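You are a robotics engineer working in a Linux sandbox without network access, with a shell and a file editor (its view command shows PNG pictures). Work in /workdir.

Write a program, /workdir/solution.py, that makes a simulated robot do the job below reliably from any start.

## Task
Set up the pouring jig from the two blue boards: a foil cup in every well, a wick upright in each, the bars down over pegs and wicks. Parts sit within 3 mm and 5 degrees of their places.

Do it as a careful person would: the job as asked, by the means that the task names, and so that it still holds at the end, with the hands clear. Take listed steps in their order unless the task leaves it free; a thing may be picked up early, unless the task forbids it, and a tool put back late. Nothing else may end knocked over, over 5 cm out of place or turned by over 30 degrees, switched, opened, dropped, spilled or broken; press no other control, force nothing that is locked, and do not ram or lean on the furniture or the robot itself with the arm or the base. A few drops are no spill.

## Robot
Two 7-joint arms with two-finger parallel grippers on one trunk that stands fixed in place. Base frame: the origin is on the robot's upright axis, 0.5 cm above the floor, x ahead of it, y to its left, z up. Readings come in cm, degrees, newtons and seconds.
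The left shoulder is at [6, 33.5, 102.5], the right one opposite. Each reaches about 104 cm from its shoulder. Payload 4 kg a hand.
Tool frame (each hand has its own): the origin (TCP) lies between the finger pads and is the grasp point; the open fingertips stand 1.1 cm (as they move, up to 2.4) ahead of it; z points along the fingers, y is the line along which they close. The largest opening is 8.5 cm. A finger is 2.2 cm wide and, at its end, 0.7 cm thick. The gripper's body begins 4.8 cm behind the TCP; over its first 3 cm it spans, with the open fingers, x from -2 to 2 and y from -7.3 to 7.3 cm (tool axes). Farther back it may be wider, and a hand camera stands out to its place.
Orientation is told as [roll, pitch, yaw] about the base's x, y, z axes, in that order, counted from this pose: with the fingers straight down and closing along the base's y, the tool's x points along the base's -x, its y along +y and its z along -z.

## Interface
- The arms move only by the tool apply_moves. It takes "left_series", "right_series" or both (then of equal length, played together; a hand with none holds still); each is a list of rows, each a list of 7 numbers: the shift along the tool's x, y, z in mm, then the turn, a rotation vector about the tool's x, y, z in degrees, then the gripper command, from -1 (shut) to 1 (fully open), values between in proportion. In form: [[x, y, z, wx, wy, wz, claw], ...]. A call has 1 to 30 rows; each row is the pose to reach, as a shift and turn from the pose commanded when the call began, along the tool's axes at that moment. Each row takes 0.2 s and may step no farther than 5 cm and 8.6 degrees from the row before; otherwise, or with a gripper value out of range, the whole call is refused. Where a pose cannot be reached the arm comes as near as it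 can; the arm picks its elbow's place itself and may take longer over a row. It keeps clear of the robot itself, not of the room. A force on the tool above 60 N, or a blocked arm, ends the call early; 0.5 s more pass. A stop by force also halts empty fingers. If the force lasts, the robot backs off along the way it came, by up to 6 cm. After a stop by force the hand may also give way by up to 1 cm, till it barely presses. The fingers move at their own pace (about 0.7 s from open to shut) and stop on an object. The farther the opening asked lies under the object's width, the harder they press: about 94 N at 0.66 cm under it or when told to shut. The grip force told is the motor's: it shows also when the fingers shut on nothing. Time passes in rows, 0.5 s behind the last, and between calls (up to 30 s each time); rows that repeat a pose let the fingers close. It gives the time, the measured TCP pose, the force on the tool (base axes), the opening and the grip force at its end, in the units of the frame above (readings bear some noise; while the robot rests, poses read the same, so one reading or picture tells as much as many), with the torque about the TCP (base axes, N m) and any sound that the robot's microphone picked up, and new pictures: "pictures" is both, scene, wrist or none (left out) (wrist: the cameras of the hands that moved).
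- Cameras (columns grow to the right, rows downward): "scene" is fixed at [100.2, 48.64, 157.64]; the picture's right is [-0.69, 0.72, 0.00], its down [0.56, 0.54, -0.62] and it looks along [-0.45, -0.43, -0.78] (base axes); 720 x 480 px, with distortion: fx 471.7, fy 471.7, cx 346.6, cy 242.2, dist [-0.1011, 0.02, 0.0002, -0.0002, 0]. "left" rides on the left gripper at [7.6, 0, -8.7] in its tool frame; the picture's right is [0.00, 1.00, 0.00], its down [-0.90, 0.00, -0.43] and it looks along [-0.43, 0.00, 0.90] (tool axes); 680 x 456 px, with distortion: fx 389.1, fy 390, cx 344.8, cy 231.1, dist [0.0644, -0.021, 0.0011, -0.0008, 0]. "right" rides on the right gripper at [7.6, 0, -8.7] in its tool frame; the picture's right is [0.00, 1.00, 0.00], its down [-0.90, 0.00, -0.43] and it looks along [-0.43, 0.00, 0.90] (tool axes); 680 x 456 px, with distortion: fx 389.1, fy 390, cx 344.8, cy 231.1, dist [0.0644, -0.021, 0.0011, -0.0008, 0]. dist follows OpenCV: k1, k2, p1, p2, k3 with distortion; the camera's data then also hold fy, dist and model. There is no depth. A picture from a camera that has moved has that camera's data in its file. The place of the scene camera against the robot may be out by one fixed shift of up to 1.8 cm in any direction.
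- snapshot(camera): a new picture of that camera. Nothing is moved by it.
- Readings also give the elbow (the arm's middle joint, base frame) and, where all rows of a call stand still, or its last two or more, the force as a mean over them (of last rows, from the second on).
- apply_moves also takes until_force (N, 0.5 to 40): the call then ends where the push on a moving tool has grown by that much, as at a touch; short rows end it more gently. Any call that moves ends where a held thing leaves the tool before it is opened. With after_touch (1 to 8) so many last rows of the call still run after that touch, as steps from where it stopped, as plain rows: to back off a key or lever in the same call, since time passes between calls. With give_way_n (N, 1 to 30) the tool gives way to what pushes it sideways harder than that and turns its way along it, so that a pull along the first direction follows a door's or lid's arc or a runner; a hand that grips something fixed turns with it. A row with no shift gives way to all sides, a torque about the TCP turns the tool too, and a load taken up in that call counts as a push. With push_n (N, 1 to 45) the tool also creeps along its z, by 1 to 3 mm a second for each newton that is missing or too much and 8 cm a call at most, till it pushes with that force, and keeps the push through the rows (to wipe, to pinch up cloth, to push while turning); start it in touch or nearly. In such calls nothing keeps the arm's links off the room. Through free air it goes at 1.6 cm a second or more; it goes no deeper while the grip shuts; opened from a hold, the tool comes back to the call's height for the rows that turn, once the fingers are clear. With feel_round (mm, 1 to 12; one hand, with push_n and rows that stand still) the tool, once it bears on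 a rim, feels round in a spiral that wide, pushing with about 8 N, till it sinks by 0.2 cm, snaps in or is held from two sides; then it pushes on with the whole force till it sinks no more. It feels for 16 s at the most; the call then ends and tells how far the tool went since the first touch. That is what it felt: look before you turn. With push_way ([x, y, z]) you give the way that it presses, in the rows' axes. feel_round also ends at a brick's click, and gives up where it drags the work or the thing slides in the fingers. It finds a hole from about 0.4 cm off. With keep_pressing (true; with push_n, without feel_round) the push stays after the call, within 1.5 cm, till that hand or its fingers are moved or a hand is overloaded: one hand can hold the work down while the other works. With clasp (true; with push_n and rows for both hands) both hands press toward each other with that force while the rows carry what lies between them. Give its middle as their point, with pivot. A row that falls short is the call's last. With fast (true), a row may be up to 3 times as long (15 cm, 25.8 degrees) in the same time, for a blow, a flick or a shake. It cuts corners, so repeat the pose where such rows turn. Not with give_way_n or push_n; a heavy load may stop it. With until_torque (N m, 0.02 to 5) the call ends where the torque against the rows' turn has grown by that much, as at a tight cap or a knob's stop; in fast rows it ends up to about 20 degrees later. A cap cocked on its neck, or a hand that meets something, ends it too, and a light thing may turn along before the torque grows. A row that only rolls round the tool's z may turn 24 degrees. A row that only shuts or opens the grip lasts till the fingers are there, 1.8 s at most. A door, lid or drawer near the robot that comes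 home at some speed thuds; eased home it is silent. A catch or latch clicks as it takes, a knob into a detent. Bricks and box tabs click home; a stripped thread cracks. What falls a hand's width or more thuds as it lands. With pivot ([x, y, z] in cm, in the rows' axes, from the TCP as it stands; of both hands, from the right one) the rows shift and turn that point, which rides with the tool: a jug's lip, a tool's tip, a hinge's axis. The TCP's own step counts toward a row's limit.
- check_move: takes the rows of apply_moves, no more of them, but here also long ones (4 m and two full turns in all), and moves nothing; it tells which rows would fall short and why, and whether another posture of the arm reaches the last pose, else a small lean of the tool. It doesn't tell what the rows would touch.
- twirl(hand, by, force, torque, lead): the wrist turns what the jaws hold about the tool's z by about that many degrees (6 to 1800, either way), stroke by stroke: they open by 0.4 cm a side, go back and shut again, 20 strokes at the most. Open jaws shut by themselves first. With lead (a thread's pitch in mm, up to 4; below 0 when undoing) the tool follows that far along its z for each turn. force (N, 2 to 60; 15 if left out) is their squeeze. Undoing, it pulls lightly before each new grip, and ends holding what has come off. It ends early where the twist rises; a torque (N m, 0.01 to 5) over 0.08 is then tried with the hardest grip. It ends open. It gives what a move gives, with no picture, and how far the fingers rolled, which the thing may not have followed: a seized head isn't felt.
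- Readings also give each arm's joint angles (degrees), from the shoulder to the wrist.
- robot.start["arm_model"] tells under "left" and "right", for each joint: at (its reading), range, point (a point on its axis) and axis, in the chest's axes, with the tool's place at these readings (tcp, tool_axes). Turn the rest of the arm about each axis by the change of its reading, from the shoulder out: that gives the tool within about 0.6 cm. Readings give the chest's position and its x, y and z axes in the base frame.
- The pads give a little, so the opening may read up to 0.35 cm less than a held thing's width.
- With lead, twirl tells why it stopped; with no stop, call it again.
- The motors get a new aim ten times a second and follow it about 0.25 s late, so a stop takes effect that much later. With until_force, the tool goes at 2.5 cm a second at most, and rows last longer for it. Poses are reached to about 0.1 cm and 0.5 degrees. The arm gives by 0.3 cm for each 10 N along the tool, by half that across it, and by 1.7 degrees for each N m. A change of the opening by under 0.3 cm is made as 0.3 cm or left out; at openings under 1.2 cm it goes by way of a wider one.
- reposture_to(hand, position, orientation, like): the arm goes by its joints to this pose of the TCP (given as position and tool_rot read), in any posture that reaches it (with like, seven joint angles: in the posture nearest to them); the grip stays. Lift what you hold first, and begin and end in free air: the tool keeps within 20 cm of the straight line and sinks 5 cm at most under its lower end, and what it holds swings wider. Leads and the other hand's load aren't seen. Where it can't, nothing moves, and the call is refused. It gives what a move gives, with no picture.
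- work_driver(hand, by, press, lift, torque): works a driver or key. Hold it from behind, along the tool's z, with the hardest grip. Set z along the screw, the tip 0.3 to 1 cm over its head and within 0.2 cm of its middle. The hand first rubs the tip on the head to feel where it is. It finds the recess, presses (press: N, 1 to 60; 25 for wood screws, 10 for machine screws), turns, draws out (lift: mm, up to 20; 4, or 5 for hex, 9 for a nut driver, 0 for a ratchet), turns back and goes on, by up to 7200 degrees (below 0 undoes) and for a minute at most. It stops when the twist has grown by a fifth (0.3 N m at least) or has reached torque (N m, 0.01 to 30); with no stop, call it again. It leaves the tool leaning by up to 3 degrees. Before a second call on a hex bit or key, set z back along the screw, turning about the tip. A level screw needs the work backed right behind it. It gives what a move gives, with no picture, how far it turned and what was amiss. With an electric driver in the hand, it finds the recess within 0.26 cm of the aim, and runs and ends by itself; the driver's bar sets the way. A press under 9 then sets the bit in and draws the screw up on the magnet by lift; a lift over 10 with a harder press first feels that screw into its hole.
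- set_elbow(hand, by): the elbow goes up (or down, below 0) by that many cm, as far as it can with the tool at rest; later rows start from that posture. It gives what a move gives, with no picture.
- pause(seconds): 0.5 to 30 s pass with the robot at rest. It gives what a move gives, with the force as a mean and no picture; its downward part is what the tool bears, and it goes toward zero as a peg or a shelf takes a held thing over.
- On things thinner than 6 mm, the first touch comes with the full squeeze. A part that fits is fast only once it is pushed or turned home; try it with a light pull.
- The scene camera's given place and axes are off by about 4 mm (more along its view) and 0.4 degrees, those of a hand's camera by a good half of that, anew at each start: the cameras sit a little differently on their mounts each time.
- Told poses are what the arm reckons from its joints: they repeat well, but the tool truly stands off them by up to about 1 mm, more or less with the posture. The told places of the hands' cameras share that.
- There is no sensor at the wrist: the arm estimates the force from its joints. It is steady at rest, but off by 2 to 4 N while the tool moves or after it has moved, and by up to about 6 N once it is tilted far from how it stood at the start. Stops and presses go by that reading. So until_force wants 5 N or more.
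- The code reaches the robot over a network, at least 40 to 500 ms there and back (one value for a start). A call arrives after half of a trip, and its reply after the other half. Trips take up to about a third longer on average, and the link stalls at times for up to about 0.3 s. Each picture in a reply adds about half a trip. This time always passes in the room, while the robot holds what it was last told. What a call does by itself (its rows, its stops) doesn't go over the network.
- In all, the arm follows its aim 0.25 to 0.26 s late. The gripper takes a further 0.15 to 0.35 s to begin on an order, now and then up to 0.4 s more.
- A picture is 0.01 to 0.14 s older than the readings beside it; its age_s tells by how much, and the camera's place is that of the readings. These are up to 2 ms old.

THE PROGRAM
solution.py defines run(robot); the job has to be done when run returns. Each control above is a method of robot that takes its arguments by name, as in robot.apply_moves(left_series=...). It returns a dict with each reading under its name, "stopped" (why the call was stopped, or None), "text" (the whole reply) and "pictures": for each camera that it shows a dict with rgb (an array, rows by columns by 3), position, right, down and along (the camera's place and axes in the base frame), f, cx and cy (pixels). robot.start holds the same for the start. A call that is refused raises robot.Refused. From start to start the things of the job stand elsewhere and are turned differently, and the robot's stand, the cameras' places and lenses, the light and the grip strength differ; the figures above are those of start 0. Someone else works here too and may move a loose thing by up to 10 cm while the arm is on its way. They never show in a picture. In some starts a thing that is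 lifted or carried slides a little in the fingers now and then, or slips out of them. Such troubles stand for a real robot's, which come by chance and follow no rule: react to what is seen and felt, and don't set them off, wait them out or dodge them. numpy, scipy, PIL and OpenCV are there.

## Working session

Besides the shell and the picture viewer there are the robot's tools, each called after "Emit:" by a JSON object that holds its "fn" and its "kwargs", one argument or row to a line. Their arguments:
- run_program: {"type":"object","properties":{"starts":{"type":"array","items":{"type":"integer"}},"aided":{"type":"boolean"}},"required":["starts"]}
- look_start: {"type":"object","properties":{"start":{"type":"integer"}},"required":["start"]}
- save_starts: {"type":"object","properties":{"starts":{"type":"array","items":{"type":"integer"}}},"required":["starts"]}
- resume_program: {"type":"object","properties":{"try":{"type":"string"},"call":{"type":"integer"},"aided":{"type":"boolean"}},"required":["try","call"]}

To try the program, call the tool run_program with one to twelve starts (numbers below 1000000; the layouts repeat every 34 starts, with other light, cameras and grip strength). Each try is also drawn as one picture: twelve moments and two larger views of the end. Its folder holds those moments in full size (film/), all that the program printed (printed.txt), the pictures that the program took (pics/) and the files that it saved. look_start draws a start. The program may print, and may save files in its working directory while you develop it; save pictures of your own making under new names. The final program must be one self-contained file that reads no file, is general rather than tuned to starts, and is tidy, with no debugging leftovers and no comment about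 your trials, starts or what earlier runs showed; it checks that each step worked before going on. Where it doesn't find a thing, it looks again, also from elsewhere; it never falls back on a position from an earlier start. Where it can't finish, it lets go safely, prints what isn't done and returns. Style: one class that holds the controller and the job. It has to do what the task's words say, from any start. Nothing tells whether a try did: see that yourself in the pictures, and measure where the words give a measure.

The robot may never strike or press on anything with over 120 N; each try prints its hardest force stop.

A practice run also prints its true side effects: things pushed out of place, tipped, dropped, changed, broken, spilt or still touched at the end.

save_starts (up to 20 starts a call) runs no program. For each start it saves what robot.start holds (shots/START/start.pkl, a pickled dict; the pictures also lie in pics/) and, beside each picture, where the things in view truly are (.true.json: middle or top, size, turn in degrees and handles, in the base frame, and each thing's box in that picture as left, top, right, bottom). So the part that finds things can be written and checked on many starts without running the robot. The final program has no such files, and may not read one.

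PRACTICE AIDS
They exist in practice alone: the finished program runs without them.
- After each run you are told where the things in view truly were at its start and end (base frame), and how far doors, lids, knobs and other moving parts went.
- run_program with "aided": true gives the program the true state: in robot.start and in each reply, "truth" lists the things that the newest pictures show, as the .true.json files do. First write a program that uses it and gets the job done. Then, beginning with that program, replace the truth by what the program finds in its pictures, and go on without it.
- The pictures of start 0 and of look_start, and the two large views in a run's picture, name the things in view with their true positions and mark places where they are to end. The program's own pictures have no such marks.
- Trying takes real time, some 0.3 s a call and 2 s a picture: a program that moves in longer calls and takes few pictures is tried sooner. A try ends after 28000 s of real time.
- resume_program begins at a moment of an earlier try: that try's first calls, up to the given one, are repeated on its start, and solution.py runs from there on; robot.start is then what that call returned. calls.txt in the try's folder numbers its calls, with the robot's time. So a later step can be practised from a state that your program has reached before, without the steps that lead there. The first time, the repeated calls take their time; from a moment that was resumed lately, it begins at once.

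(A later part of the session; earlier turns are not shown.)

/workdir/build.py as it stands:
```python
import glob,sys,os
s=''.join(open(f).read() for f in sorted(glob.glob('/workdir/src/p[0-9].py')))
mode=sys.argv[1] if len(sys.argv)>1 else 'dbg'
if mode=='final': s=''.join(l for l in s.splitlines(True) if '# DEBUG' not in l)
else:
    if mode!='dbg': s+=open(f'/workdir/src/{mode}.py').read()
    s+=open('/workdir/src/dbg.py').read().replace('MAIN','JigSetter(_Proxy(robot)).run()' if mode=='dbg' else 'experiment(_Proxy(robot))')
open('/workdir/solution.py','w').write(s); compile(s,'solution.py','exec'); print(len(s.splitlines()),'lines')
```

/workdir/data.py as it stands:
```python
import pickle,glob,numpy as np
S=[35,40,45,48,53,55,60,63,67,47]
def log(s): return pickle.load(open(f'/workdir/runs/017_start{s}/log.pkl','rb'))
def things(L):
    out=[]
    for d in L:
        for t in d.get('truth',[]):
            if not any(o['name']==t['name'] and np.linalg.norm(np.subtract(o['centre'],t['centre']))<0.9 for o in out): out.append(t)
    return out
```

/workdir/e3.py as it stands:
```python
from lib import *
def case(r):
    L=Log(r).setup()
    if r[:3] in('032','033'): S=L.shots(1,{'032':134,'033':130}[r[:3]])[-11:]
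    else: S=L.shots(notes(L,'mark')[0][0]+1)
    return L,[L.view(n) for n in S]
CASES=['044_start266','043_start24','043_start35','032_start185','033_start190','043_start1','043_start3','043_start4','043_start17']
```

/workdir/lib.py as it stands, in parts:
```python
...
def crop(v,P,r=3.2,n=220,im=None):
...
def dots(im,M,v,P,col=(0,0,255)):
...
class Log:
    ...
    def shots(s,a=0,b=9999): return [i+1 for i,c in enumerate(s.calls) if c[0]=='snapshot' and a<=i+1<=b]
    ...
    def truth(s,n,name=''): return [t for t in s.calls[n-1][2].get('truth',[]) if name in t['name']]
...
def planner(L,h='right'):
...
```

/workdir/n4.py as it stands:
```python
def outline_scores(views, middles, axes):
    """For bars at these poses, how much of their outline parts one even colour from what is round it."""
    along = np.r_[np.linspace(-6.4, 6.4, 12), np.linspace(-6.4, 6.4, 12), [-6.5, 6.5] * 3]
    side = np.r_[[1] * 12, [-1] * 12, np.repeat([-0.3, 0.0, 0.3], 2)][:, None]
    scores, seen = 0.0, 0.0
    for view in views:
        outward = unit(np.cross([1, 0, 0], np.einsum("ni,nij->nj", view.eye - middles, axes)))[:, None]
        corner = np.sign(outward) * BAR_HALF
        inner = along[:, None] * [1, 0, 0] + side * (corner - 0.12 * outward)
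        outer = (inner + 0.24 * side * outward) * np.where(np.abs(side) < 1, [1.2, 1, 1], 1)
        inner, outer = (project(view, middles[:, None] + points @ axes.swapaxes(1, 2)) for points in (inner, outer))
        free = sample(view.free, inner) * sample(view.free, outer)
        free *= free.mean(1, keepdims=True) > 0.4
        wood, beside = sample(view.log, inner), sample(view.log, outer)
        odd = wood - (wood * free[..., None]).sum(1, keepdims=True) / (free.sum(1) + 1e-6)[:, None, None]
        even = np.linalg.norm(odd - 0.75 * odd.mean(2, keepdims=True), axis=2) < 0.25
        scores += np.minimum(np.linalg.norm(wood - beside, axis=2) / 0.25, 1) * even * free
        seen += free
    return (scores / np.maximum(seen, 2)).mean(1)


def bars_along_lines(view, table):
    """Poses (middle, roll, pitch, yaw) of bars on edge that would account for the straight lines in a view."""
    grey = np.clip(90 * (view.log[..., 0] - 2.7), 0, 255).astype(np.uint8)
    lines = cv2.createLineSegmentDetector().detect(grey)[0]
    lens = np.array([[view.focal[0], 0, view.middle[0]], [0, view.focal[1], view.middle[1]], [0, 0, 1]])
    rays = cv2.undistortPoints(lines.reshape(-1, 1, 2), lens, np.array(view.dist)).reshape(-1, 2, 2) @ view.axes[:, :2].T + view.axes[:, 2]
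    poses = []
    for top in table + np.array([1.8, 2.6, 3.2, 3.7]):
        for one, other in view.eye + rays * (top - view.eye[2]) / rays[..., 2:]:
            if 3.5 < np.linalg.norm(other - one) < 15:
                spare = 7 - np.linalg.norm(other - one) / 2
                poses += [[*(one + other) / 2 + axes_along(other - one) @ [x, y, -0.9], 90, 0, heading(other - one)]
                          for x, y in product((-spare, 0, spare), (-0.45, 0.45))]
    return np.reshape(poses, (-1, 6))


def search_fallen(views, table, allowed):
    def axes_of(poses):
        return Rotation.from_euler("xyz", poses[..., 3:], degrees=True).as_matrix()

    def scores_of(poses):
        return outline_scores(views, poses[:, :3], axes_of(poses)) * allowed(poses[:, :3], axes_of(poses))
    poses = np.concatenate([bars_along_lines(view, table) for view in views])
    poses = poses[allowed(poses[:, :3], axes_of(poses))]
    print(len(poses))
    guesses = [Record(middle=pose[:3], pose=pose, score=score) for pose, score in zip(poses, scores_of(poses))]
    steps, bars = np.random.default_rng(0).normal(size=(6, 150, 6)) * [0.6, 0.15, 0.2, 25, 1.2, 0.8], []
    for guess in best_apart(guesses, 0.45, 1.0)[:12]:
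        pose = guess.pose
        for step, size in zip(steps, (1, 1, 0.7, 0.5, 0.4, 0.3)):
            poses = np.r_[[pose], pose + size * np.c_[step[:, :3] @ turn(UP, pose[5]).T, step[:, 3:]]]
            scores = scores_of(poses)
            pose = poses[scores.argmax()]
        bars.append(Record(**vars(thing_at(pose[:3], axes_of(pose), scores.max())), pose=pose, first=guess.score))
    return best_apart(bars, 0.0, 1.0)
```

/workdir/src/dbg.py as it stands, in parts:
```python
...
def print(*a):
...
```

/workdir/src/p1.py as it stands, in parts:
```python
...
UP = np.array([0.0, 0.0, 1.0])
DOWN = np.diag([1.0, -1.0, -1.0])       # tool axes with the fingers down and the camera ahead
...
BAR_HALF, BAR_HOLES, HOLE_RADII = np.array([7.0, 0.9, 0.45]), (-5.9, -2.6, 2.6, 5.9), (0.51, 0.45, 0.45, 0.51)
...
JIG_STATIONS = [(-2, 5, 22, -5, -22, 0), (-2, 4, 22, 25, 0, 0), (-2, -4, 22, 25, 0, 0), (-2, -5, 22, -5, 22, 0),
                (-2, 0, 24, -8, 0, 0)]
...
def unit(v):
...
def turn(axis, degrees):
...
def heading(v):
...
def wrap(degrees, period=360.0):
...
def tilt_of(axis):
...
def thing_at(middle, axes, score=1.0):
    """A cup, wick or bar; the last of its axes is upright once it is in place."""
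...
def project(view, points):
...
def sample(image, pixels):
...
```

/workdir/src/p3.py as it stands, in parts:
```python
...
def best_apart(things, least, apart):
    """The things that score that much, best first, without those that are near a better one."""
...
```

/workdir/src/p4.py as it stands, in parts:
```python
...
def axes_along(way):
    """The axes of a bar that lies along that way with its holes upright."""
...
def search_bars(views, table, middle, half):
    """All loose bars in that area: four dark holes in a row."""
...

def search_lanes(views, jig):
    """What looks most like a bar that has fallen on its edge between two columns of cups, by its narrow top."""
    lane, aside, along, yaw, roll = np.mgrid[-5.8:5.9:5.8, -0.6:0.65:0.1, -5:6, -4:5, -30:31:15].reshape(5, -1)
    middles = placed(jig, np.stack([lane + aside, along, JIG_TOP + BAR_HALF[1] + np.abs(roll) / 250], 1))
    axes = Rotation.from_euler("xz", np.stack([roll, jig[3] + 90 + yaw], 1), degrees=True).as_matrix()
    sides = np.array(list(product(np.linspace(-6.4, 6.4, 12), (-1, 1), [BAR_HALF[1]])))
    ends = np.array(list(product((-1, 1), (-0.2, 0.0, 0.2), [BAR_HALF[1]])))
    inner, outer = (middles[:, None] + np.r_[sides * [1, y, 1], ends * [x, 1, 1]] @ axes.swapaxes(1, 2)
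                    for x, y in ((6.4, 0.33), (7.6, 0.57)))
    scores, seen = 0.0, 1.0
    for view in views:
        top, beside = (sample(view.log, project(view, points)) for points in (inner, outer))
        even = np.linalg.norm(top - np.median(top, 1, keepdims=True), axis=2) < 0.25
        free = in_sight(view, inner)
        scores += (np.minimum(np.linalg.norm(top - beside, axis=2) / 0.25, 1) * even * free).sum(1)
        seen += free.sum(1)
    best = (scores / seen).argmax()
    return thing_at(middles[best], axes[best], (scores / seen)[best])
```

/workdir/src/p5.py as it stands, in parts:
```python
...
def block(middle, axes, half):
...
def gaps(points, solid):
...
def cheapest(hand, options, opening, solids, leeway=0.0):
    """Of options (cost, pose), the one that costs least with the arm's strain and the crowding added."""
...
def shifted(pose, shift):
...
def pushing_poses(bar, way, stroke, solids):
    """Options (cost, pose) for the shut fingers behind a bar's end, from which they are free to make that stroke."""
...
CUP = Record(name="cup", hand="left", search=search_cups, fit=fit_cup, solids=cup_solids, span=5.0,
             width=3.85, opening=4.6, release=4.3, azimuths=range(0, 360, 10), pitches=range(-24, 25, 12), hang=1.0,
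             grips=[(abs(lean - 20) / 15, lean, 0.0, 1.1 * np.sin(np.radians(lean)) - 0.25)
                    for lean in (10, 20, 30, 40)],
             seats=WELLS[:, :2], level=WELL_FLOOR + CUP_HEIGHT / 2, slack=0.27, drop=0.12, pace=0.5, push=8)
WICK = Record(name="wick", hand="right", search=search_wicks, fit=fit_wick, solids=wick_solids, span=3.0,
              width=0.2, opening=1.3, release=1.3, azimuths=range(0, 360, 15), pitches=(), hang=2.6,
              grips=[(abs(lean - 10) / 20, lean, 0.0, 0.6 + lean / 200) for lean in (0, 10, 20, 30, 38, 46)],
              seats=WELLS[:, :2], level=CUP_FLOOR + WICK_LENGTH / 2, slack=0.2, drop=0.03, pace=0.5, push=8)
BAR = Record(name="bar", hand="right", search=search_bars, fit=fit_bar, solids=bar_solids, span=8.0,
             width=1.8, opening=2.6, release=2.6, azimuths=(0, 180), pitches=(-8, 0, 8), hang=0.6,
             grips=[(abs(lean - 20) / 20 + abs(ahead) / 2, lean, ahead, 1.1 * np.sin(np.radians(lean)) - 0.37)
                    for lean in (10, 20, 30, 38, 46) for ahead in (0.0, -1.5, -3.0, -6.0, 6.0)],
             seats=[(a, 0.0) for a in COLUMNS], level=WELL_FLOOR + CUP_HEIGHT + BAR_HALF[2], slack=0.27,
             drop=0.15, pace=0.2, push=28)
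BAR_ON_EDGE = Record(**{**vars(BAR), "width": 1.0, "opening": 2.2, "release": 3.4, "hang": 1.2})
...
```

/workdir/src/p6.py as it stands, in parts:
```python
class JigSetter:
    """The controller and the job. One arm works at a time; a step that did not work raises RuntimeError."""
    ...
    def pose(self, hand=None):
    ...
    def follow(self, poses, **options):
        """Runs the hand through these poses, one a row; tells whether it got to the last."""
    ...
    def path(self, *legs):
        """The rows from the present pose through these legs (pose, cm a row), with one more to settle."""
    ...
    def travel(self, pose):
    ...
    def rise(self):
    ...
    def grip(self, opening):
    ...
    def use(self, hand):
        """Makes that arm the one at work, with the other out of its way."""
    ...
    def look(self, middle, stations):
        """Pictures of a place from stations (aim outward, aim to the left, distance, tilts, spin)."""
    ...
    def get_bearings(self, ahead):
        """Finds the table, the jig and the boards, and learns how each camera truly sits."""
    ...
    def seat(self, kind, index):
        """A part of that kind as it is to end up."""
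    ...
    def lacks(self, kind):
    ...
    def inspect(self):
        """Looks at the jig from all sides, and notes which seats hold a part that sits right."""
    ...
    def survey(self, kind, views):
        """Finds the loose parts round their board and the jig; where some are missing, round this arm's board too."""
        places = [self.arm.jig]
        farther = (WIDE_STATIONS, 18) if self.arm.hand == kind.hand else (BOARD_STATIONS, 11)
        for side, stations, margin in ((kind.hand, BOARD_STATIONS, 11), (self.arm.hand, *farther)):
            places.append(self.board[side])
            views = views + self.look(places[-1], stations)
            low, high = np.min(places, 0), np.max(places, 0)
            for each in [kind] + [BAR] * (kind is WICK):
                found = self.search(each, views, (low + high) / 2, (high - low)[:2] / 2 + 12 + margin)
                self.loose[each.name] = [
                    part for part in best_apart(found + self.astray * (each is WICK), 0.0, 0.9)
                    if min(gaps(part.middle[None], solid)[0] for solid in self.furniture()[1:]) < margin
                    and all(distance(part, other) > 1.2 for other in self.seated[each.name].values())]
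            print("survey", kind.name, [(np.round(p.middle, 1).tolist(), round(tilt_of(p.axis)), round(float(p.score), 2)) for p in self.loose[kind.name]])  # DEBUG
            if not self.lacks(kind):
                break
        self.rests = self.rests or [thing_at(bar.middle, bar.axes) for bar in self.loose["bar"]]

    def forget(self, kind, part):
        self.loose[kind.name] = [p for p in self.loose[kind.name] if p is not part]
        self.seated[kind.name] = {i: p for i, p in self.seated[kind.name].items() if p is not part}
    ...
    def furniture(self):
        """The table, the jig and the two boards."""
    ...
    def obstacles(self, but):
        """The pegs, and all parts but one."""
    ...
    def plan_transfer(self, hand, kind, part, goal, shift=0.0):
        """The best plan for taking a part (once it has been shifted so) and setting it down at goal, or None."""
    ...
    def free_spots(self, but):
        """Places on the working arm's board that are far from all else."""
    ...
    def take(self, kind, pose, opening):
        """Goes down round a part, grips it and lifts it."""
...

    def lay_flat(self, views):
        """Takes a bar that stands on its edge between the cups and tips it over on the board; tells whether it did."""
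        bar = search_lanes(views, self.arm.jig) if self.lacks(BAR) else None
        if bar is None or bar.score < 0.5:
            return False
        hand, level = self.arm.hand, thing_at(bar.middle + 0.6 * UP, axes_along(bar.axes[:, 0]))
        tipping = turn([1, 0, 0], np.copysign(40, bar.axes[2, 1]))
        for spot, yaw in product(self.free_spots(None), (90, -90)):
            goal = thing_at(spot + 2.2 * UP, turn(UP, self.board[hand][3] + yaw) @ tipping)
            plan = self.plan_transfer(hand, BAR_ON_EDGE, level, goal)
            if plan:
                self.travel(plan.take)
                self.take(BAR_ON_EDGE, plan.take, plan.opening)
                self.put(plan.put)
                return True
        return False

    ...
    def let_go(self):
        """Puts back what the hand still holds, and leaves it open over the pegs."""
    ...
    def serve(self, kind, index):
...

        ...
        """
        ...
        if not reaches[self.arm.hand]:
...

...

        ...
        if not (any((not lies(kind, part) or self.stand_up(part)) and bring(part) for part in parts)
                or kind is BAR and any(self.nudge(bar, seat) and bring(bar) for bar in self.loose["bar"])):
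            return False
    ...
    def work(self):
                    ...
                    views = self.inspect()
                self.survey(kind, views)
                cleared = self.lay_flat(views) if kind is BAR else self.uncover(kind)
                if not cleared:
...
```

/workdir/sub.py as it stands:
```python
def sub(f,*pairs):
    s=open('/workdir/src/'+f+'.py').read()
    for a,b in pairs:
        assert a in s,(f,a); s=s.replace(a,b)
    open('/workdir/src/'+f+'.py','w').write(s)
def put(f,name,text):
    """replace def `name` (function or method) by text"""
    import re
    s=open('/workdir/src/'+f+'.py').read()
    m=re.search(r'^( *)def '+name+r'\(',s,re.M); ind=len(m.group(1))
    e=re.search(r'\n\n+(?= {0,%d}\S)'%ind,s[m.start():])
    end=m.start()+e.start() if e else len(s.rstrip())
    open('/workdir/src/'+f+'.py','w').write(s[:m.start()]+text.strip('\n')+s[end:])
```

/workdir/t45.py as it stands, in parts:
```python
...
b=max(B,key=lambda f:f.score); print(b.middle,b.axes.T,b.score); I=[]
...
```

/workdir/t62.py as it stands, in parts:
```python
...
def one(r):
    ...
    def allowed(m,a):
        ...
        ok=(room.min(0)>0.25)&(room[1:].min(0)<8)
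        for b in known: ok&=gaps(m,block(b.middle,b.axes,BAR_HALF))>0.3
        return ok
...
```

```bash
cd /workdir && python3 - <<'E'
s=open('n4.py').read()
new='''def outline_scores(views, middles, axes):
    """For bars at these poses, how clearly their long sides, their ends and their holes show (1 at most)."""
    along, side = np.array([*product(np.linspace(-6.4, 6.4, 12), (-1, 1)), *product((-6.5, 6.5), (-0.3, 0.3))]).T[..., None]
    holes = np.array([(x + beside, 0, BAR_HALF[2]) for beside, x in product((0, -0.8, 0.8), BAR_HOLES)])
    scores, seen = 0.0, 0.0
    for view in views:
        toward = unit(np.einsum("ni,nij->nj", view.eye - middles, axes))[:, None]
        outward = unit(np.cross([1, 0, 0], toward))
        inner = along * [1, 0, 0] + side * (np.sign(outward) * BAR_HALF - 0.12 * outward)
        outer = (inner + 0.24 * side * outward) * np.where(np.abs(side) < 1, [1.2, 1, 1], 1)
        face = holes * np.where(toward[..., 2:] < 0, [1, 1, -1], 1)
        pixels = project(view, middles[:, None] + np.concatenate([inner, outer, face], 1) @ axes.swapaxes(1, 2))
        wood, round_it, hole, before, after = np.split(sample(view.log, pixels), [28, 56, 60, 64], 1)
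        odd = wood - np.median(wood, 1, keepdims=True)
        even = np.linalg.norm(odd - 0.75 * odd.mean(2, keepdims=True), axis=2) < 0.25
        marks = np.c_[np.linalg.norm(wood - round_it, axis=2) * even / 0.3, (np.minimum(before, after) - hole)[..., 0] / 0.2]
        free = sample(view.free, pixels[:, 28:60])
        free *= free.mean(1, keepdims=True) > 0.5
        free[:, 28:] *= 5 * toward[..., 2] ** 2
        scores, seen = scores + np.clip(marks, 0, 1) * free, seen + free
    sides, one_end, other_end, holes = (part.mean(1) for part in np.split(scores / np.maximum(seen, 1.5), [24, 26, 28], 1))
    return (2 * sides + np.minimum(one_end, other_end) + holes) / 4


'''
s=new+s[s.index('def bars_along_lines'):].replace("    print(len(poses))\n","").replace("best_apart(guesses, 0.45, 1.0)","best_apart(guesses, 0.3, 1.0)")
open('n4.py','w').write(s)
s=open('t62.py').read().replace("BAR_HALF))>0.3","BAR_HALF))>0.6"); open('t62.py','w').write(s)
E
timeout 560 python3 t62.py; python3 - <<'E'
from lib import *
for r in ('044_start266','032_start185','033_start190','034_start185','036_start190'):
    L=Log(r); T={}
    for n in L.shots()[:60]:
        for t in L.truth(n,'bar'):
            if 10<t['tilt']<170: T[tuple(np.round(t['centre'],1))]=t
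    print(r,[(np.array(k),t['tilt'],t['yaw']) for k,t in T.items()])
E
```

```text
044_start266 3 15s
   [ 54.76  -3.29   1.07 109.79  -0.93 179.3 ] 0.51 0.88
   [ 74.94 -11.14   0.79  90.9    1.93 -84.77] 0.55 0.64
   [51.56 12.34  2.73 50.58  0.33  4.92] 0.54 0.62
043_start24 3 11s
   [ 68.11  -9.13   1.75 109.66   0.52 127.8 ] 0.78 0.86
   [ 70.16  -1.85   1.52 130.24   1.58   0.77] 0.51 0.76
   [70.45  0.97  2.24 51.41 -0.21 -1.6 ] 0.53 0.64
043_start35 3 13s
   [ 67.19   2.18   0.86 138.55   2.21   7.43] 0.65 0.94
   [ 84.31  -4.67   0.79  95.11   3.52 -82.43] 0.54 0.67
   [81.48 11.37  0.76 24.91 -0.23 98.78] 0.57 0.64
032_start185 3 8s
   [60.07 -6.32  1.58 88.54  1.78  6.92] 0.65 0.76
   [ 56.    17.35   2.72  75.92   0.18 179.54] 0.57 0.65
   [56.68 11.25  2.76 88.02 -0.5   6.01] 0.61 0.63
033_start190 3 9s
   [ 65.47  15.41   2.79 130.37  -0.66  -1.12] 0.47 0.94
   [63.93 -6.16  1.59 92.89 -1.66 -3.12] 0.53 0.82
   [ 65.2   -3.22   1.3  114.1    0.42  -2.87] 0.51 0.66
043_start1 4 11s
   [  67.54    2.04    1.54   95.09   -0.84 -174.88] 0.58 0.71
   [ 70.81  -2.59   2.61 100.05  -0.38 143.5 ] 0.57 0.68
   [68.08  6.35  2.19 49.52  0.37  6.35] 0.48 0.62
043_start3 3 10s
   [ 64.55 -16.94   1.85 109.18  -1.54   5.02] 0.46 0.67
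   [ 62.67  -0.66   2.96  95.79  -1.45 163.82] 0.54 0.66
   [ 79.58  -4.44   1.87 107.21   2.93 -86.31] 0.47 0.62
043_start4 4 14s
   [ 66.57 -19.74   2.27  77.25  -0.43 -22.84] 0.67 0.78
   [ 68.61 -14.66   1.55 109.38  -0.87 179.23] 0.52 0.70
   [ 72.61   3.19   2.21  79.2   -0.27 -91.19] 0.53 0.62
043_start17 4 14s
   [ 71.52 -15.57   2.42  88.32  -0.56 -34.01] 0.56 0.73
   [69.   -6.85  1.9  84.43  1.97 -9.03] 0.58 0.70
   [ 86.46   0.44   0.34 196.3    0.76  93.91] 0.53 0.63
044_start266 []
032_start185 []
033_start190 []
034_start185 []
036_start190 [(array([65.7, 15.4, 79.7]), 42, -1.0)]
```

```bash
cd /workdir && cat > n4.py <<'E'
def outline_scores(views, middles, axes):
    """For bars at these poses, how clearly their long sides, their ends and their holes show (1 at most)."""
    rim = np.array([*product(np.linspace(-6.4, 6.4, 12), (-1, 1)), *product((-6.5, 6.5), (-0.3, 0.3))])
    along, side = rim[:, :1] * [1, 0, 0], rim[:, 1:]
    face = np.array([(x + beside, 0, BAR_HALF[2]) for beside, x in product((0, -0.8, 0.8), BAR_HOLES)])
    scores, seen = 0.0, 0.0
    for view in views:
        toward = unit(np.einsum("ni,nij->nj", view.eye - middles, axes))[:, None]
        outward = unit(np.cross([1, 0, 0], toward))
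        inner = along + side * (np.sign(outward) * BAR_HALF - 0.12 * outward)
        outer = inner + np.where(np.abs(side) < 1, 0.2 * along, 0.24 * side * outward)
        points = np.concatenate([inner, outer, face * np.where(toward[..., 2:] < 0, [1, 1, -1], 1)], 1)
        pixels = project(view, middles[:, None] + points @ axes.swapaxes(1, 2))
        wood, ground, hole, before, after = np.split(sample(view.log, pixels), [28, 56, 60, 64], 1)
        odd = wood - np.median(wood, 1, keepdims=True)
        even = np.linalg.norm(odd - 0.75 * odd.mean(2, keepdims=True), axis=2) < 0.25
        edges, dark = np.linalg.norm(wood - ground, axis=2) * even, (np.minimum(before, after) - hole)[..., 0]
        weights = sample(view.free, pixels[:, 28:60])
        weights *= weights.mean(1, keepdims=True) > 0.5
        weights[:, 28:] *= 5 * toward[..., 2] ** 2
        scores, seen = scores + np.clip(np.c_[edges / 0.3, dark / 0.2], 0, 1) * weights, seen + weights
    sides, *ends, holes = (part.mean(1) for part in np.split(scores / np.maximum(seen, 1.5), [24, 26, 28], 1))
    return (2 * sides + np.minimum(*ends) + holes) / 4


def bars_along_lines(view, table):
    """Poses (x, y, z, roll, pitch, yaw) of fallen bars that would account for the straight lines in a view."""
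    lines = cv2.createLineSegmentDetector().detect(np.uint8(80 * (view.log[..., 0] - np.log(12))))[0]
    ends = cv2.undistortPoints((lines.reshape(-1, 1, 2) - view.middle) / view.focal, np.eye(3), np.array(view.dist))
    rays, poses = ends.reshape(-1, 2, 2) @ view.axes.T[:2] + view.axes[:, 2], []
    for height in (0.9, 1.8, 2.9):
        for one, other in view.eye + rays * (table + height - view.eye[2]) / rays[..., 2:]:
            spare = BAR_HALF[0] - np.linalg.norm(other - one) / 2
            for roll in (48, 90, 132) if -0.5 < spare < 5.3 else ():
                axes = axes_along(other - one) @ turn([1, 0, 0], roll)
                normal = unit(np.cross(one - view.eye, other - one))
                poses += [[*(one + other) / 2 + x * axes[:, 0] + side * normal * (np.abs(normal @ axes) @ BAR_HALF),
                           roll, 0, heading(other - one)] for x, side in product((-spare, 0, spare), (-1, 1))]
    return np.reshape(poses, (-1, 6))


def search_fallen(views, table, allowed):
    """What looks most like a bar that stands on its edge or leans, of those whose points are all allowed."""
    def rated(poses):
        axes = Rotation.from_euler("xyz", poses[:, 3:], degrees=True).as_matrix()
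        good = np.all([allowed(poses[:, :3] + x * axes[..., 0]) for x in (-5, 0, 5)], 0)
        scores = outline_scores(views, poses[good, :3], axes[good]) if good.any() else []
        return [Record(pose=p, middle=p[:3], axes=a, score=s) for p, a, s in zip(poses[good], axes[good], scores)]
    bars = best_apart([bar for view in views for bar in rated(bars_along_lines(view, table))], 0.4, 1.0)[:16]
    chance = np.random.default_rng(0)
    for size in np.geomspace(1.3, 0.2, 10):
        steps = size * chance.normal(size=(120, 6)) * [0.6, 0.15, 0.2, 15, 1.2, 0.8]
        bars = [max([bar] + rated(bar.pose + np.c_[steps[:, :3] @ turn(UP, bar.pose[5]).T, steps[:, 3:]]),
                    key=lambda tried: tried.score) for bar in bars]
    return best_apart(bars, 0.0, 1.0)
E
sed -i 's/block(b.middle,b.axes,BAR_HALF))>0.6/block(b.middle,b.axes,BAR_HALF+[0,0,2]))>0.2/' t62.py; timeout 560 python3 t62.py
```

```text
multiprocessing.pool.RemoteTraceback: 
"""
Traceback (most recent call last):
  File "/workdir/t62.py", line 13, in one
    B=search_fallen(V,j.table,allowed)
  File "<string>", line 49, in search_fallen
  File "<string>", line 46, in rated
TypeError: one.<locals>.allowed() missing 1 required positional argument: 'a'
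"""

The above exception was the direct cause of the following exception:

Traceback (most recent call last):
  File "/workdir/t62.py", line 16, in <module>
    print(*Pool().map(one,CASES),sep='\n')
           ~~~~~~~~~~^^^^^^^^^^^
TypeError: one.<locals>.allowed() missing 1 required positional argument: 'a'
```

```bash
cd /workdir && cat > t62.py <<'E'
from e3 import *
from multiprocessing import Pool
exec(open('n4.py').read())
def one(r):
    L,V=case(r); j=planner(L)
    known=search_bars(V,j.table,(j.arm.jig+j.board['right'])/2,(20,36)); F=j.furniture(); t=time.time()
    S=F+[block(b.middle,b.axes,BAR_HALF+[0,0,2]) for b in known]
    def allowed(P):
        room=np.array([gaps(P,s) for s in S]); return (room.min(0)>0.25)&(room[1:4].min(0)<10)
    B=search_fallen(V,j.table,allowed)
    return r+f' {len(known)} {time.time()-t:.0f}s\n'+'\n'.join(f'   {b.pose-[0,0,j.table,0,0,0]} {b.score:.2f}' for b in B[:3])
cv2.setNumThreads(1)
print(*Pool().map(one,CASES),sep='\n')
E
timeout 560 python3 t62.py
```

```text
044_start266 3 9s
   [ 54.78  -3.3    1.06 110.95  -0.99 179.29] 0.88
   [51.53 12.54  2.82 88.23  0.92  4.91] 0.67
   [ 57.4   16.25   2.53 122.3    2.25 -85.42] 0.66
043_start24 3 9s
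   [ 68.17  -9.18   1.73  69.28   1.62 -51.36] 0.91
   [70.4   0.97  2.18 47.71 -0.07 -1.33] 0.65
   [ 55.05   4.89   0.51 120.21  -2.68  88.96] 0.64
043_start35 3 9s
   [ 67.35   2.2    0.8  146.41  -0.61   6.9 ] 0.97
   [  68.31    4.25    0.47   43.06    0.42 -172.73] 0.66
   [65.46 28.37  2.26 69.04  1.18  7.67] 0.65
032_start185 3 4s
   [  56.79   11.5     3.36  144.68   -0.72 -173.43] 0.72
   [57.78 -0.26  2.41 55.18 -1.59  3.73] 0.67
   [  58.14   -3.02    3.38   64.17   -1.92 -172.93] 0.64
033_start190 3 4s
   [ 65.47  15.38   2.85 135.83  -0.45  -1.38] 0.95
   [ 65.29  -3.96   2.12  23.78   0.76 176.2 ] 0.67
   [ 64.23  -6.03   3.95  50.66  -0.84 178.47] 0.66
043_start1 4 9s
   [84.39 -4.65  0.76 58.44 -0.03 95.99] 0.63
   [ 68.45   4.46   1.82 157.16  -0.29   6.28] 0.63
   [68.08  6.38  2.25 46.21 -0.34  5.9 ] 0.63
043_start3 3 10s
   [ 78.02  11.52   2.77  94.14  -0.27 -82.7 ] 0.65
   [ 79.87  -3.33   0.94 102.63   4.35 -82.06] 0.63
   [77.81  9.81  0.41 33.13  0.97 95.31] 0.62
043_start4 4 10s
   [66.41 11.21  2.16 66.42 -0.04 -3.08] 0.68
   [80.01 -7.88  0.58 16.81  0.63 90.27] 0.63
   [ 72.43   5.12   2.47 139.89   2.17 -91.51] 0.62
043_start17 4 9s
   [65.63 25.52  1.38  2.15  0.72  1.63] 0.66
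   [ 88.05 -15.84   0.85  91.2   -3.53  94.98] 0.64
   [86.03  1.82  0.66 84.8   1.83 92.57] 0.61
```

```bash
cd /workdir && cat > t63.py <<'E'
from e3 import *
exec(open('n4.py').read())
L,V=case('032_start185'); j=planner(L); b=search_lanes(V[:5],j.arm.jig); print(b.middle-[0,0,j.table],Rotation.from_matrix(b.axes).as_euler('xyz',degrees=True),b.score)
A=b.axes@turn([1,0,0],90); print(outline_scores(V,b.middle[None],A[None]))
B=search_fallen(V,j.table,lambda P:(np.abs((P-b.middle)@b.axes)[:,1:]<0.7).all(1)); print([(x.pose-[0,0,j.table,0,0,0],x.score) for x in B])
I=[]
for v in V[:5]:
    im,M=crop(v,b.middle,8,420); c=B[0]
    dots(im,M,v,c.middle+np.array(list(product((-7,-3.5,0,3.5,7),(-.9,.9),(-.45,.45))))@c.axes.T); I.append(im)
cv2.imwrite('v.png',np.hstack([I[0],I[2],I[3]]))
E
python3 t63.py
```

```text
[56.93 11.82  2.86] [-15.     0.     6.16] 0.8392604580886073
[0.66]
[(array([56.57, 11.76,  3.18, 66.43, -0.24,  5.  ]), np.float32(0.75136805))]
```

View /workdir/v.png

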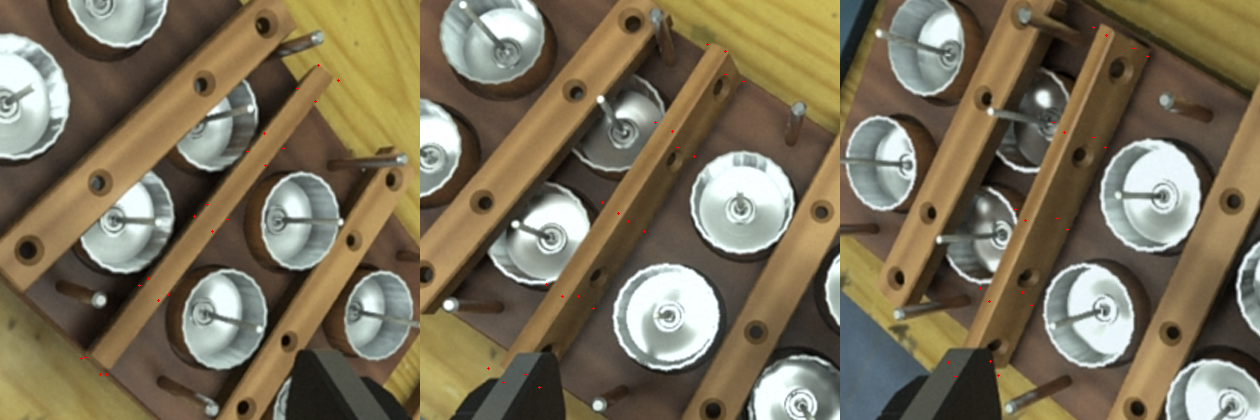

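```bash
cd /workdir && python3 - <<'E'
s=open('n4.py').read()
s=s.replace("odd = wood - np.median(wood, 1, keepdims=True)\n","odd = wood - np.tile(np.median(wood.reshape(-1, 14, 2, 3), 1), (14, 1))\n")
s=s.replace("odd - 0.75 * odd.mean","odd - 0.85 * odd.mean")
open('n4.py','w').write(s)
E
timeout 560 python3 t62.py | grep -A2 start | grep -v '^--'
```

```text
044_start266 3 10s
   [ 54.75  -3.3    1.05 108.87  -0.67 179.02] 0.89
   [ 75.24 -10.57   0.68 123.17  -3.76 -90.46] 0.72
043_start24 3 10s
   [ 68.38  -9.39   1.63 112.86   0.08 128.88] 0.89
   [70.02 -2.91  2.66 91.58 -0.16  1.65] 0.69
043_start35 3 9s
   [ 67.27   2.22   0.73 148.33  -1.47   6.34] 0.97
   [ 84.55  -4.26   0.67 121.55   0.41 -87.22] 0.71
032_start185 3 4s
   [56.6  12.05  2.57 88.85 -1.54  4.44] 0.75
   [ 77.11 -11.81   0.35 110.01   0.25 -87.32] 0.70
033_start190 3 5s
   [ 65.44  15.4    2.8  134.66  -0.38  -1.18] 0.96
   [ 78.79  -2.57   0.9   96.77   0.33 -90.77] 0.69
043_start1 4 8s
   [ 84.05  -1.78   0.93 126.09  -0.89 -89.47] 0.68
   [81.4  11.48  0.41 47.12 -1.35 99.28] 0.66
043_start3 3 9s
   [ 78.    11.51   2.78  99.69  -0.52 -83.22] 0.69
   [ 79.61  -3.62   1.18  92.48   1.26 -89.54] 0.68
043_start4 4 10s
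   [ 66.68 -13.01   1.41  55.44  -0.14  -1.18] 0.71
   [66.49 11.18  2.23 72.51  0.9  -2.53] 0.69
043_start17 4 10s
   [ 88.5  -15.33   0.57 109.28  -0.21 -89.73] 0.70
   [ 87.98 -15.47   1.46  61.84  -5.78  93.28] 0.69
```

```bash
cd /workdir && python3 - <<'E'
s=open('n4.py').read()
s=s.replace("    return (2 * sides + np.minimum(*ends) + holes) / 4\n","    global PARTS; PARTS = np.c_[sides, np.minimum(*ends), holes]\n    return (2 * sides + np.minimum(*ends) + 2 * holes) / 5\n")
s=s.replace("dark / 0.2]","dark / 0.3]").replace("0.4, 1.0)[:16]","0.3, 1.0)[:24]")
open('n4.py','w').write(s)
s=open('t62.py').read().replace("{b.score:.2f}'","{outline_scores(V,b.middle[None],b.axes[None])} {PARTS}'"); open('t62.py','w').write(s)
E
timeout 560 python3 t62.py | grep -A2 start | grep -v '^--'
```

```text
044_start266 3 13s
   [ 54.81  -3.3    1.04 109.39  -0.87 178.92] [0.87] [[0.93 0.8  0.85]]
   [  55.02   -4.37    2.2    86.2    -2.93 -177.65] [0.67] [[0.72 0.65 0.63]]
043_start24 3 13s
   [ 68.38  -9.36   1.7  109.35   0.49 128.29] [0.86] [[0.97 0.82 0.77]]
   [69.92 -2.97  2.59 93.55  0.21  1.41] [0.63] [[0.73 0.72 0.48]]
043_start35 3 12s
   [ 67.24   2.21   0.73 148.19  -0.39   7.28] [0.96] [[0.95 0.99 0.96]]
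   [ 84.55  -4.22   0.74 123.18  -0.66 -87.65] [0.62] [[0.8  0.98 0.25]]
032_start185 3 6s
   [56.7  11.81  3.06 70.73 -0.29  5.61] [0.75] [[0.87 0.58 0.72]]
   [ 56.2   17.29   2.85  78.88  -0.53 180.72] [0.68] [[0.58 0.93 0.66]]
033_start190 3 6s
   [ 65.53  15.36   2.84 129.7    1.39  -0.77] [0.93] [[0.95 0.88 0.95]]
   [ 71.84   6.9    2.73  89.48   1.44 -92.62] [0.66] [[0.58 0.99 0.58]]
043_start1 4 11s
   [81.44 11.08  3.75 27.08 -1.14 99.71] [0.66] [[0.63 0.69 0.66]]
   [ 81.62  11.91   2.23 133.77   3.74 -79.53] [0.62] [[0.51 0.98 0.55]]
043_start3 3 12s
   [ 79.73  -3.66   1.1   99.07  -0.35 -92.06] [0.6] [[0.71 0.95 0.33]]
   [77.78  6.11  1.03 83.6  -0.05 94.71] [0.6] [[0.63 0.91 0.4 ]]
043_start4 4 13s
   [66.41 11.08  2.19 79.09  0.12 -0.89] [0.61] [[0.5  1.   0.53]]
   [79.72 -8.12  0.84 39.77 -2.35 90.89] [0.59] [[0.73 0.69 0.41]]
043_start17 4 12s
   [72.09 -8.26  1.76 88.78 -5.54  2.48] [0.63] [[0.64 0.63 0.61]]
   [ 88.3  -15.65   0.65 125.81   1.1  -89.45] [0.61] [[0.79 0.9  0.28]]
```

```bash
cd /workdir && python3 - <<'E'
from sub import *
s=open('src/p4.py').read()
s=s[:s.index('def search_lanes')]+'''def outline_scores(views, middles, axes):
    """For bars at these poses, how clearly their long sides, their ends and their holes show (1 at most)."""
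    rim = np.array([*product(np.linspace(-6.4, 6.4, 12), (-1, 1)), *product((-6.5, 6.5), (-0.3, 0.3))])
    along, side = rim[:, :1] * [1, 0, 0], rim[:, 1:]
    face = np.array([(x + beside, 0, BAR_HALF[2]) for beside, x in product((0, -0.8, 0.8), BAR_HOLES)])
    scores, seen = 0.0, 0.0
    for view in views:
        toward = unit(np.einsum("ni,nij->nj", view.eye - middles, axes))[:, None]
        outward = unit(np.cross([1, 0, 0], toward))
        inner = along + side * (np.sign(outward) * BAR_HALF - 0.12 * outward)
        outer = inner + np.where(np.abs(side) < 1, 0.2 * along, 0.24 * side * outward)
        points = np.concatenate([inner, outer, face * np.where(toward[..., 2:] < 0, [1, 1, -1], 1)], 1)
        pixels = project(view, middles[:, None] + points @ axes.swapaxes(1, 2))
        wood, ground, hole, before, after = np.split(sample(view.log, pixels), [28, 56, 60, 64], 1)
        odd = wood - np.tile(np.median(wood.reshape(-1, 14, 2, 3), 1), (14, 1))
        even = np.linalg.norm(odd - 0.85 * odd.mean(2, keepdims=True), axis=2) < 0.25
        edges, dark = np.linalg.norm(wood - ground, axis=2) * even, (np.minimum(before, after) - hole)[..., 0]
        weights = sample(view.free, pixels[:, 28:60])
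        weights *= weights.mean(1, keepdims=True) > 0.5
        weights[:, 28:] *= 5 * toward[..., 2] ** 2
        scores, seen = scores + np.clip(np.c_[edges, dark] / 0.3, 0, 1) * weights, seen + weights
    sides, *ends, holes = (part.mean(1) for part in np.split(scores / np.maximum(seen, 1.5), [24, 26, 28], 1))
    return (4 * sides + np.minimum(*ends) + 2 * holes) / 7


def bars_along_lines(view, table):
    """Poses (x, y, z, roll, pitch, yaw) of fallen bars that would account for the straight lines in a view."""
    lines = cv2.createLineSegmentDetector().detect(np.uint8(80 * (view.log[..., 0] - 2.4)))[0]
    if lines is None:
        return np.zeros((0, 6))
    ends = cv2.undistortPoints((lines.reshape(-1, 1, 2) - view.middle) / view.focal, np.eye(3), np.array(view.dist))
    rays, poses = ends.reshape(-1, 2, 2) @ view.axes.T[:2] + view.axes[:, 2], []
    for height, roll in product((0.9, 1.8, 2.9), (48, 90, 132)):
        for one, other in view.eye + rays * (table + height - view.eye[2]) / rays[..., 2:]:
            spare = BAR_HALF[0] - np.linalg.norm(other - one) / 2
            if -0.5 < spare < 5.3:
                axes = axes_along(other - one) @ turn([1, 0, 0], roll)
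                normal = unit(np.cross(one - view.eye, other - one))
                poses += [[*(one + other) / 2 + x * axes[:, 0] + side * normal * (np.abs(normal @ axes) @ BAR_HALF),
                           roll, 0, heading(other - one)] for x, side in product((-spare, 0, spare), (-1, 1))]
    return np.reshape(poses, (-1, 6))


def search_fallen(views, table, solids):
    """What looks most like a bar that stands on its edge or leans, outside these solids; or None."""
    def rated(poses):
        axes = Rotation.from_euler("xyz", poses[:, 3:], degrees=True).as_matrix()
        good = np.all([gaps(poses[:, :3] + x * axes[..., 0], s) > 0.25 for x, s in product((-5, 0, 5), solids)], 0)
        scores = outline_scores(views, poses[good, :3], axes[good]) if good.any() else []
        return [Record(pose=p, middle=p[:3], axes=a, score=s) for p, a, s in zip(poses[good], axes[good], scores)]
    bars = best_apart([bar for view in views for bar in rated(bars_along_lines(view, table))], 0.35, 1.0)[:24]
    chance = np.random.default_rng(0)
    for size in np.geomspace(1.3, 0.2, 12):
        steps = size * chance.normal(size=(120, 6)) * [0.6, 0.15, 0.2, 15, 1.2, 0.8]
        bars = [max([bar] + rated(bar.pose + np.c_[steps[:, :3] @ turn(UP, bar.pose[5]).T, steps[:, 3:]]),
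                    key=lambda tried: tried.score) for bar in bars]
    return next(iter(best_apart(bars, 0.72, 0.0)), None)
'''
open('src/p4.py','w').write(s)
put('p6','lay_flat','''
    def find_fallen(self, views):
        """A bar that stands on its edge or leans, seen in these views and again from close by; or None."""
        solids = self.furniture() + [block(bar.middle, bar.axes, BAR_HALF + 2 * UP)
                                     for bar in self.loose["bar"] + list(self.seated["bar"].values())]
        bar = search_fallen(views, self.table, solids)
        return bar and search_fallen(self.look(bar.middle, JIG_STATIONS), self.table, solids)

    def lay_flat(self, views):
        """Where a bar is missing because it has fallen, lays it on the board; tells whether it moved one."""
        bar = self.lacks(BAR) and self.find_fallen(views)
        if not bar:
            return False
        hand, roll, level = self.arm.hand, wrap(bar.pose[3], 180), axes_along(bar.axes[:, 0])
        if abs(roll) < 38:
            kind, tipping, bar = BAR, 0, thing_at(bar.middle, level @ turn([1, 0, 0], roll))
        else:
            kind, tipping, bar = BAR_ON_EDGE, np.copysign(40, -roll), thing_at(bar.middle + 0.6 * UP, level)
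        goals = [thing_at(spot + kind.fall * UP, turn(UP, self.board[hand][3] + yaw) @ turn([1, 0, 0], tipping))
                 for spot, yaw in product(self.free_spots(None), (90, -90))]
        for goal in goals:
            plan = self.plan_transfer(hand, kind, bar, goal)
            if plan:
                self.travel(plan.take)
                self.take(kind, plan.take, plan.opening)
                self.put(plan.put)
                return True
        return any(self.nudge(kind, bar, goal) for goal in goals[:2])
'''.replace("kind.fall * UP","(kind.hang + 0.8) * UP").replace('''        goals = [thing_at(spot + (kind.hang + 0.8) * UP, turn(UP, self.board[hand][3] + yaw) @ turn([1, 0, 0], tipping))
''','''        goals = [thing_at(spot + UP * (2.2 if tipping else 1.0),
                          turn(UP, self.board[hand][3] + yaw) @ turn([1, 0, 0], tipping))
'''))
put('p6','nudge','''
    def nudge(self, kind, bar, goal):
        """Pushes a bar along its length till it can be gripped, but not off the table; tells whether it did."""
        hand, solids = self.arm.hand, self.furniture() + self.obstacles(bar)
        nearest = min(bar.middle[0] - 1, self.board[hand][0] - 5)
        for length, way in product((2.0, 4.0, 6.0, 8.0), (bar.axes[:, 0], -bar.axes[:, 0])):
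            stroke = (length + 1.5) * way * [1, 1, 0]
            pose = cheapest(hand, pushing_poses(bar, way, stroke, solids), 0.0, solids)[1]
            on_table = bar.middle[0] + length * way[0] > nearest
            if pose and on_table and self.plan_transfer(hand, kind, bar, goal, length * way):
                self.travel(pose)
                self.grip(0.0)
                if not self.follow(self.path((pose, 0.5), (shifted(pose, stroke), 0.4)), until_force=12):
                    raise RuntimeError("a bar would not slide")
                self.follow(self.path((shifted(self.arm.aim, -0.7 * way), 0.4)))
                self.rise()
                bar.middle = bar.middle + (length + 1.0) * way
                return True
        return False
''')
sub('p6',("self.nudge(bar, seat)","self.nudge(BAR, bar, seat)"),
("                self.survey(kind, views)\n","                views = self.survey(kind, views)\n"),
('''        """Finds the loose parts round their board and the jig; where some are missing, round this arm's board too."""''',
'''        """Finds the loose parts round their board and the jig; where some are missing, round this arm's board too.

        Gives all the views that it used.
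        """'''),
('''for bar in self.loose["bar"]]

    def forget''','''for bar in self.loose["bar"]]
        return views

    def forget'''))
E
cat > t62.py <<'E'
from e3 import *
from multiprocessing import Pool
def one(r):
    L,V=case(r); j=planner(L); o=[]
    if r[:3]!='043':
        for i in range(8): j.seated['cup'][i]=j.seat(CUP,i); j.seated['wick'][i]=j.seat(WICK,i)
    j.loose['bar']=search_bars(V,j.table,(j.arm.jig+j.board['right'])/2,(20,36)); t=time.time()
    S=j.furniture()+[block(b.middle,b.axes,BAR_HALF+[0,0,2]) for b in j.loose['bar']]
    b=search_fallen(V,j.table,S); o.append(f'{r} {time.time()-t:.0f}s '+(f'{b.pose-[0,0,j.table,0,0,0]} {b.score:.2f}' if b else '-'))
    j.find_fallen=lambda v:b; j.lacks=lambda k:True
    j.travel=lambda p: o.append(f'   travel {p[0]} {p[1][:,2]}'); j.grip=lambda o:0; j.rise=lambda:0; j.take=lambda *a:0; j.put=j.travel
    j.path=lambda *l:l; j.arm.aim=(np.zeros(3),DOWN); j.follow=lambda l,**k: o.append(f'   to {l[-1][0][0]}') or True
    t=time.time(); x=j.lay_flat(V); o[0]+=f' {x} {time.time()-t:.0f}s'
    return '\n'.join(o)
cv2.setNumThreads(1)
print(*Pool().map(one,CASES),sep='\n')
E
python3 -c "
from scipy.spatial.transform import Rotation; import numpy as np
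print(Rotation.from_euler('xyz',np.zeros((0,3))).as_matrix().shape)"; timeout 560 python3 t62.py
```

```text
(0, 3, 3)
044_start266 15s [54.78 -3.29  1.02 69.69  0.91 -1.04] 0.89 True 0s
   travel [60.39 -3.39 79.9 ] [ 0.16 -0.   -0.99]
   travel [ 70.72 -25.29  80.86] [ 0.22 -0.62 -0.75]
043_start24 16s [ 68.4   -9.39   1.69 109.32   0.41 128.52] 0.89 True 0s
   travel [66.01 -6.38 79.62] [ 0.22 -0.27 -0.94]
   travel [ 59.38 -12.72  79.83] [ 0.36  0.59 -0.72]
043_start35 15s [ 67.28   2.19   0.76 147.96  -0.55   7.09] 0.96 False 1s
032_start185 7s [56.6  11.82  3.02 71.33 -0.18  5.76] 0.79 True 0s
   travel [56.18 11.77 82.09] [ 0.18  0.02 -0.98]
   travel [ 68.25 -28.01  80.96] [ 0.24 -0.61 -0.75]
033_start190 7s [ 65.52  15.38   2.81  43.83   0.09 178.74] 0.96 True 0s
   travel [64.69 15.4  82.53] [ 0.34 -0.01 -0.94]
   travel [ 67.12 -28.47  81.58] [ 0.31 -0.62 -0.72]
043_start1 13s - False 0s
043_start3 13s - False 0s
043_start4 13s - False 0s
043_start17 12s - False 0s
```

```bash
cd /workdir && python3 - <<'E'
from sub import *
sub('p6',("thing_at(bar.middle, level @ turn([1, 0, 0], roll))","thing_at(bar.middle + abs(roll) / 140 * UP, level @ turn([1, 0, 0], roll / 2.5))"))
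E
sed -i 's/map(one,CASES)/map(one,CASES[2:3])/' t62.py; python3 t62.py
cat > src/x8.py <<'E'

def experiment(robot):
    j = JigSetter(robot)
    for a in (62, 54, 70):
        with suppress(RuntimeError):
            if not j.board: j.get_bearings(a)
    j.use("right")
    for _ in range(4):
        try:
            v = j.survey(BAR, j.inspect()); print("N", len(j.loose["bar"]), [round(tilt_of(b.axis)) for b in j.loose["bar"]])
            if not j.lay_flat(v): break
        except RuntimeError as e:
            print("X", e); j.let_go()
E
python3 build.py x8
```

```text
043_start35 13s [ 67.28   2.19   0.76 147.96  -0.55   7.09] 0.96 True 0s
   travel [60.04  1.8  79.  ] [ 0.53 -0.13 -0.84]
   travel [ 57.   -22.87  79.94] [ 0.5   0.05 -0.87]
1745 lines
```

Emit:
{"fn": "resume_program", "kwargs": {
  "try": "043_start35",
  "call": 158,
  "aided": true
}}

```text
start 35: the program ran to its end; ended at 533 s after 129 calls; force stops 0; side effects: none; picture: runs/045_start35/film.png
truly, at the start (base frame, cm): pouring jig middle [67.0, 17.7, 78.6], turned -84.0 degrees; pleated foil cup middle [50.8, 53.2, 77.2], turned 169.0 degrees; pleated foil cup middle [74.0, 34.9, 77.1], turned 114.0 degrees; pleated foil cup middle [55.1, 33.7, 77.5], turned 2.0 degrees; pleated foil cup middle [61.0, 54.3, 77.3], turned 170.0 degrees; pleated foil cup middle [57.5, 43.8, 77.5], turned -144.0 degrees; pleated foil cup middle [65.5, 35.0, 77.5], turned 111.0 degrees; pleated foil cup middle [80.1, 49.1, 76.7], turned 2.0 degrees; pleated foil cup middle [69.0, 55.1, 77.4], turned -106.0 degrees; long straight wick middle [63.5, 0.6, 78.4], turned 5.0 degrees; long straight wick middle [60.3, -10.1, 78.4], turned -16.0 degrees; long straight wick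 middle [72.7, 4.7, 77.3], turned -174.0 degrees; long straight wick middle [67.6, -26.1, 77.6], turned 51.0 degrees; long straight wick middle [64.4, -26.4, 77.6], turned -120.0 degrees; long straight wick middle [74.7, -4.0, 78.4], turned 107.0 degrees; long straight wick middle [69.0, 0.9, 78.4], turned 121.0 degrees
truly, at the end (base frame, cm): pouring jig middle [67.0, 17.7, 78.6], turned -84.0 degrees; pleated foil cup middle [50.8, 53.2, 77.2], turned 169.0 degrees; pleated foil cup middle [74.0, 34.9, 77.1], turned 114.0 degrees; pleated foil cup middle [55.1, 33.7, 77.5], turned 2.0 degrees; pleated foil cup middle [61.0, 54.3, 77.3], turned 170.0 degrees; pleated foil cup middle [57.5, 43.8, 77.5], turned -144.0 degrees; pleated foil cup middle [65.5, 35.0, 77.5], turned 111.0 degrees; pleated foil cup middle [80.1, 49.1, 76.7], turned 2.0 degrees; pleated foil cup middle [69.0, 55.1, 77.4], turned -106.0 degrees; long straight wick middle [58.3, 12.6, 76.2], turned -87.0 degrees; long straight wick middle [71.3, -25.4, 77.6], turned -109.0 degrees; long straight wick middle [60.3, -10.1, 78.4], turned -16.0 degrees; long straight wick middle [77.5, 2.4, 76.2], turned -120.0 degrees; long straight wick middle [67.6, -26.1, 77.6], turned 51.0 degrees; long straight wick middle [64.4, -26.4, 77.6], turned -120.0 degrees; long straight wick middle [74.7, -3.9, 78.4], turned 107.0 degrees
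[85] N 3 [0, 0, 0]
[129] N 4 [0, 12, 0, 0]
```

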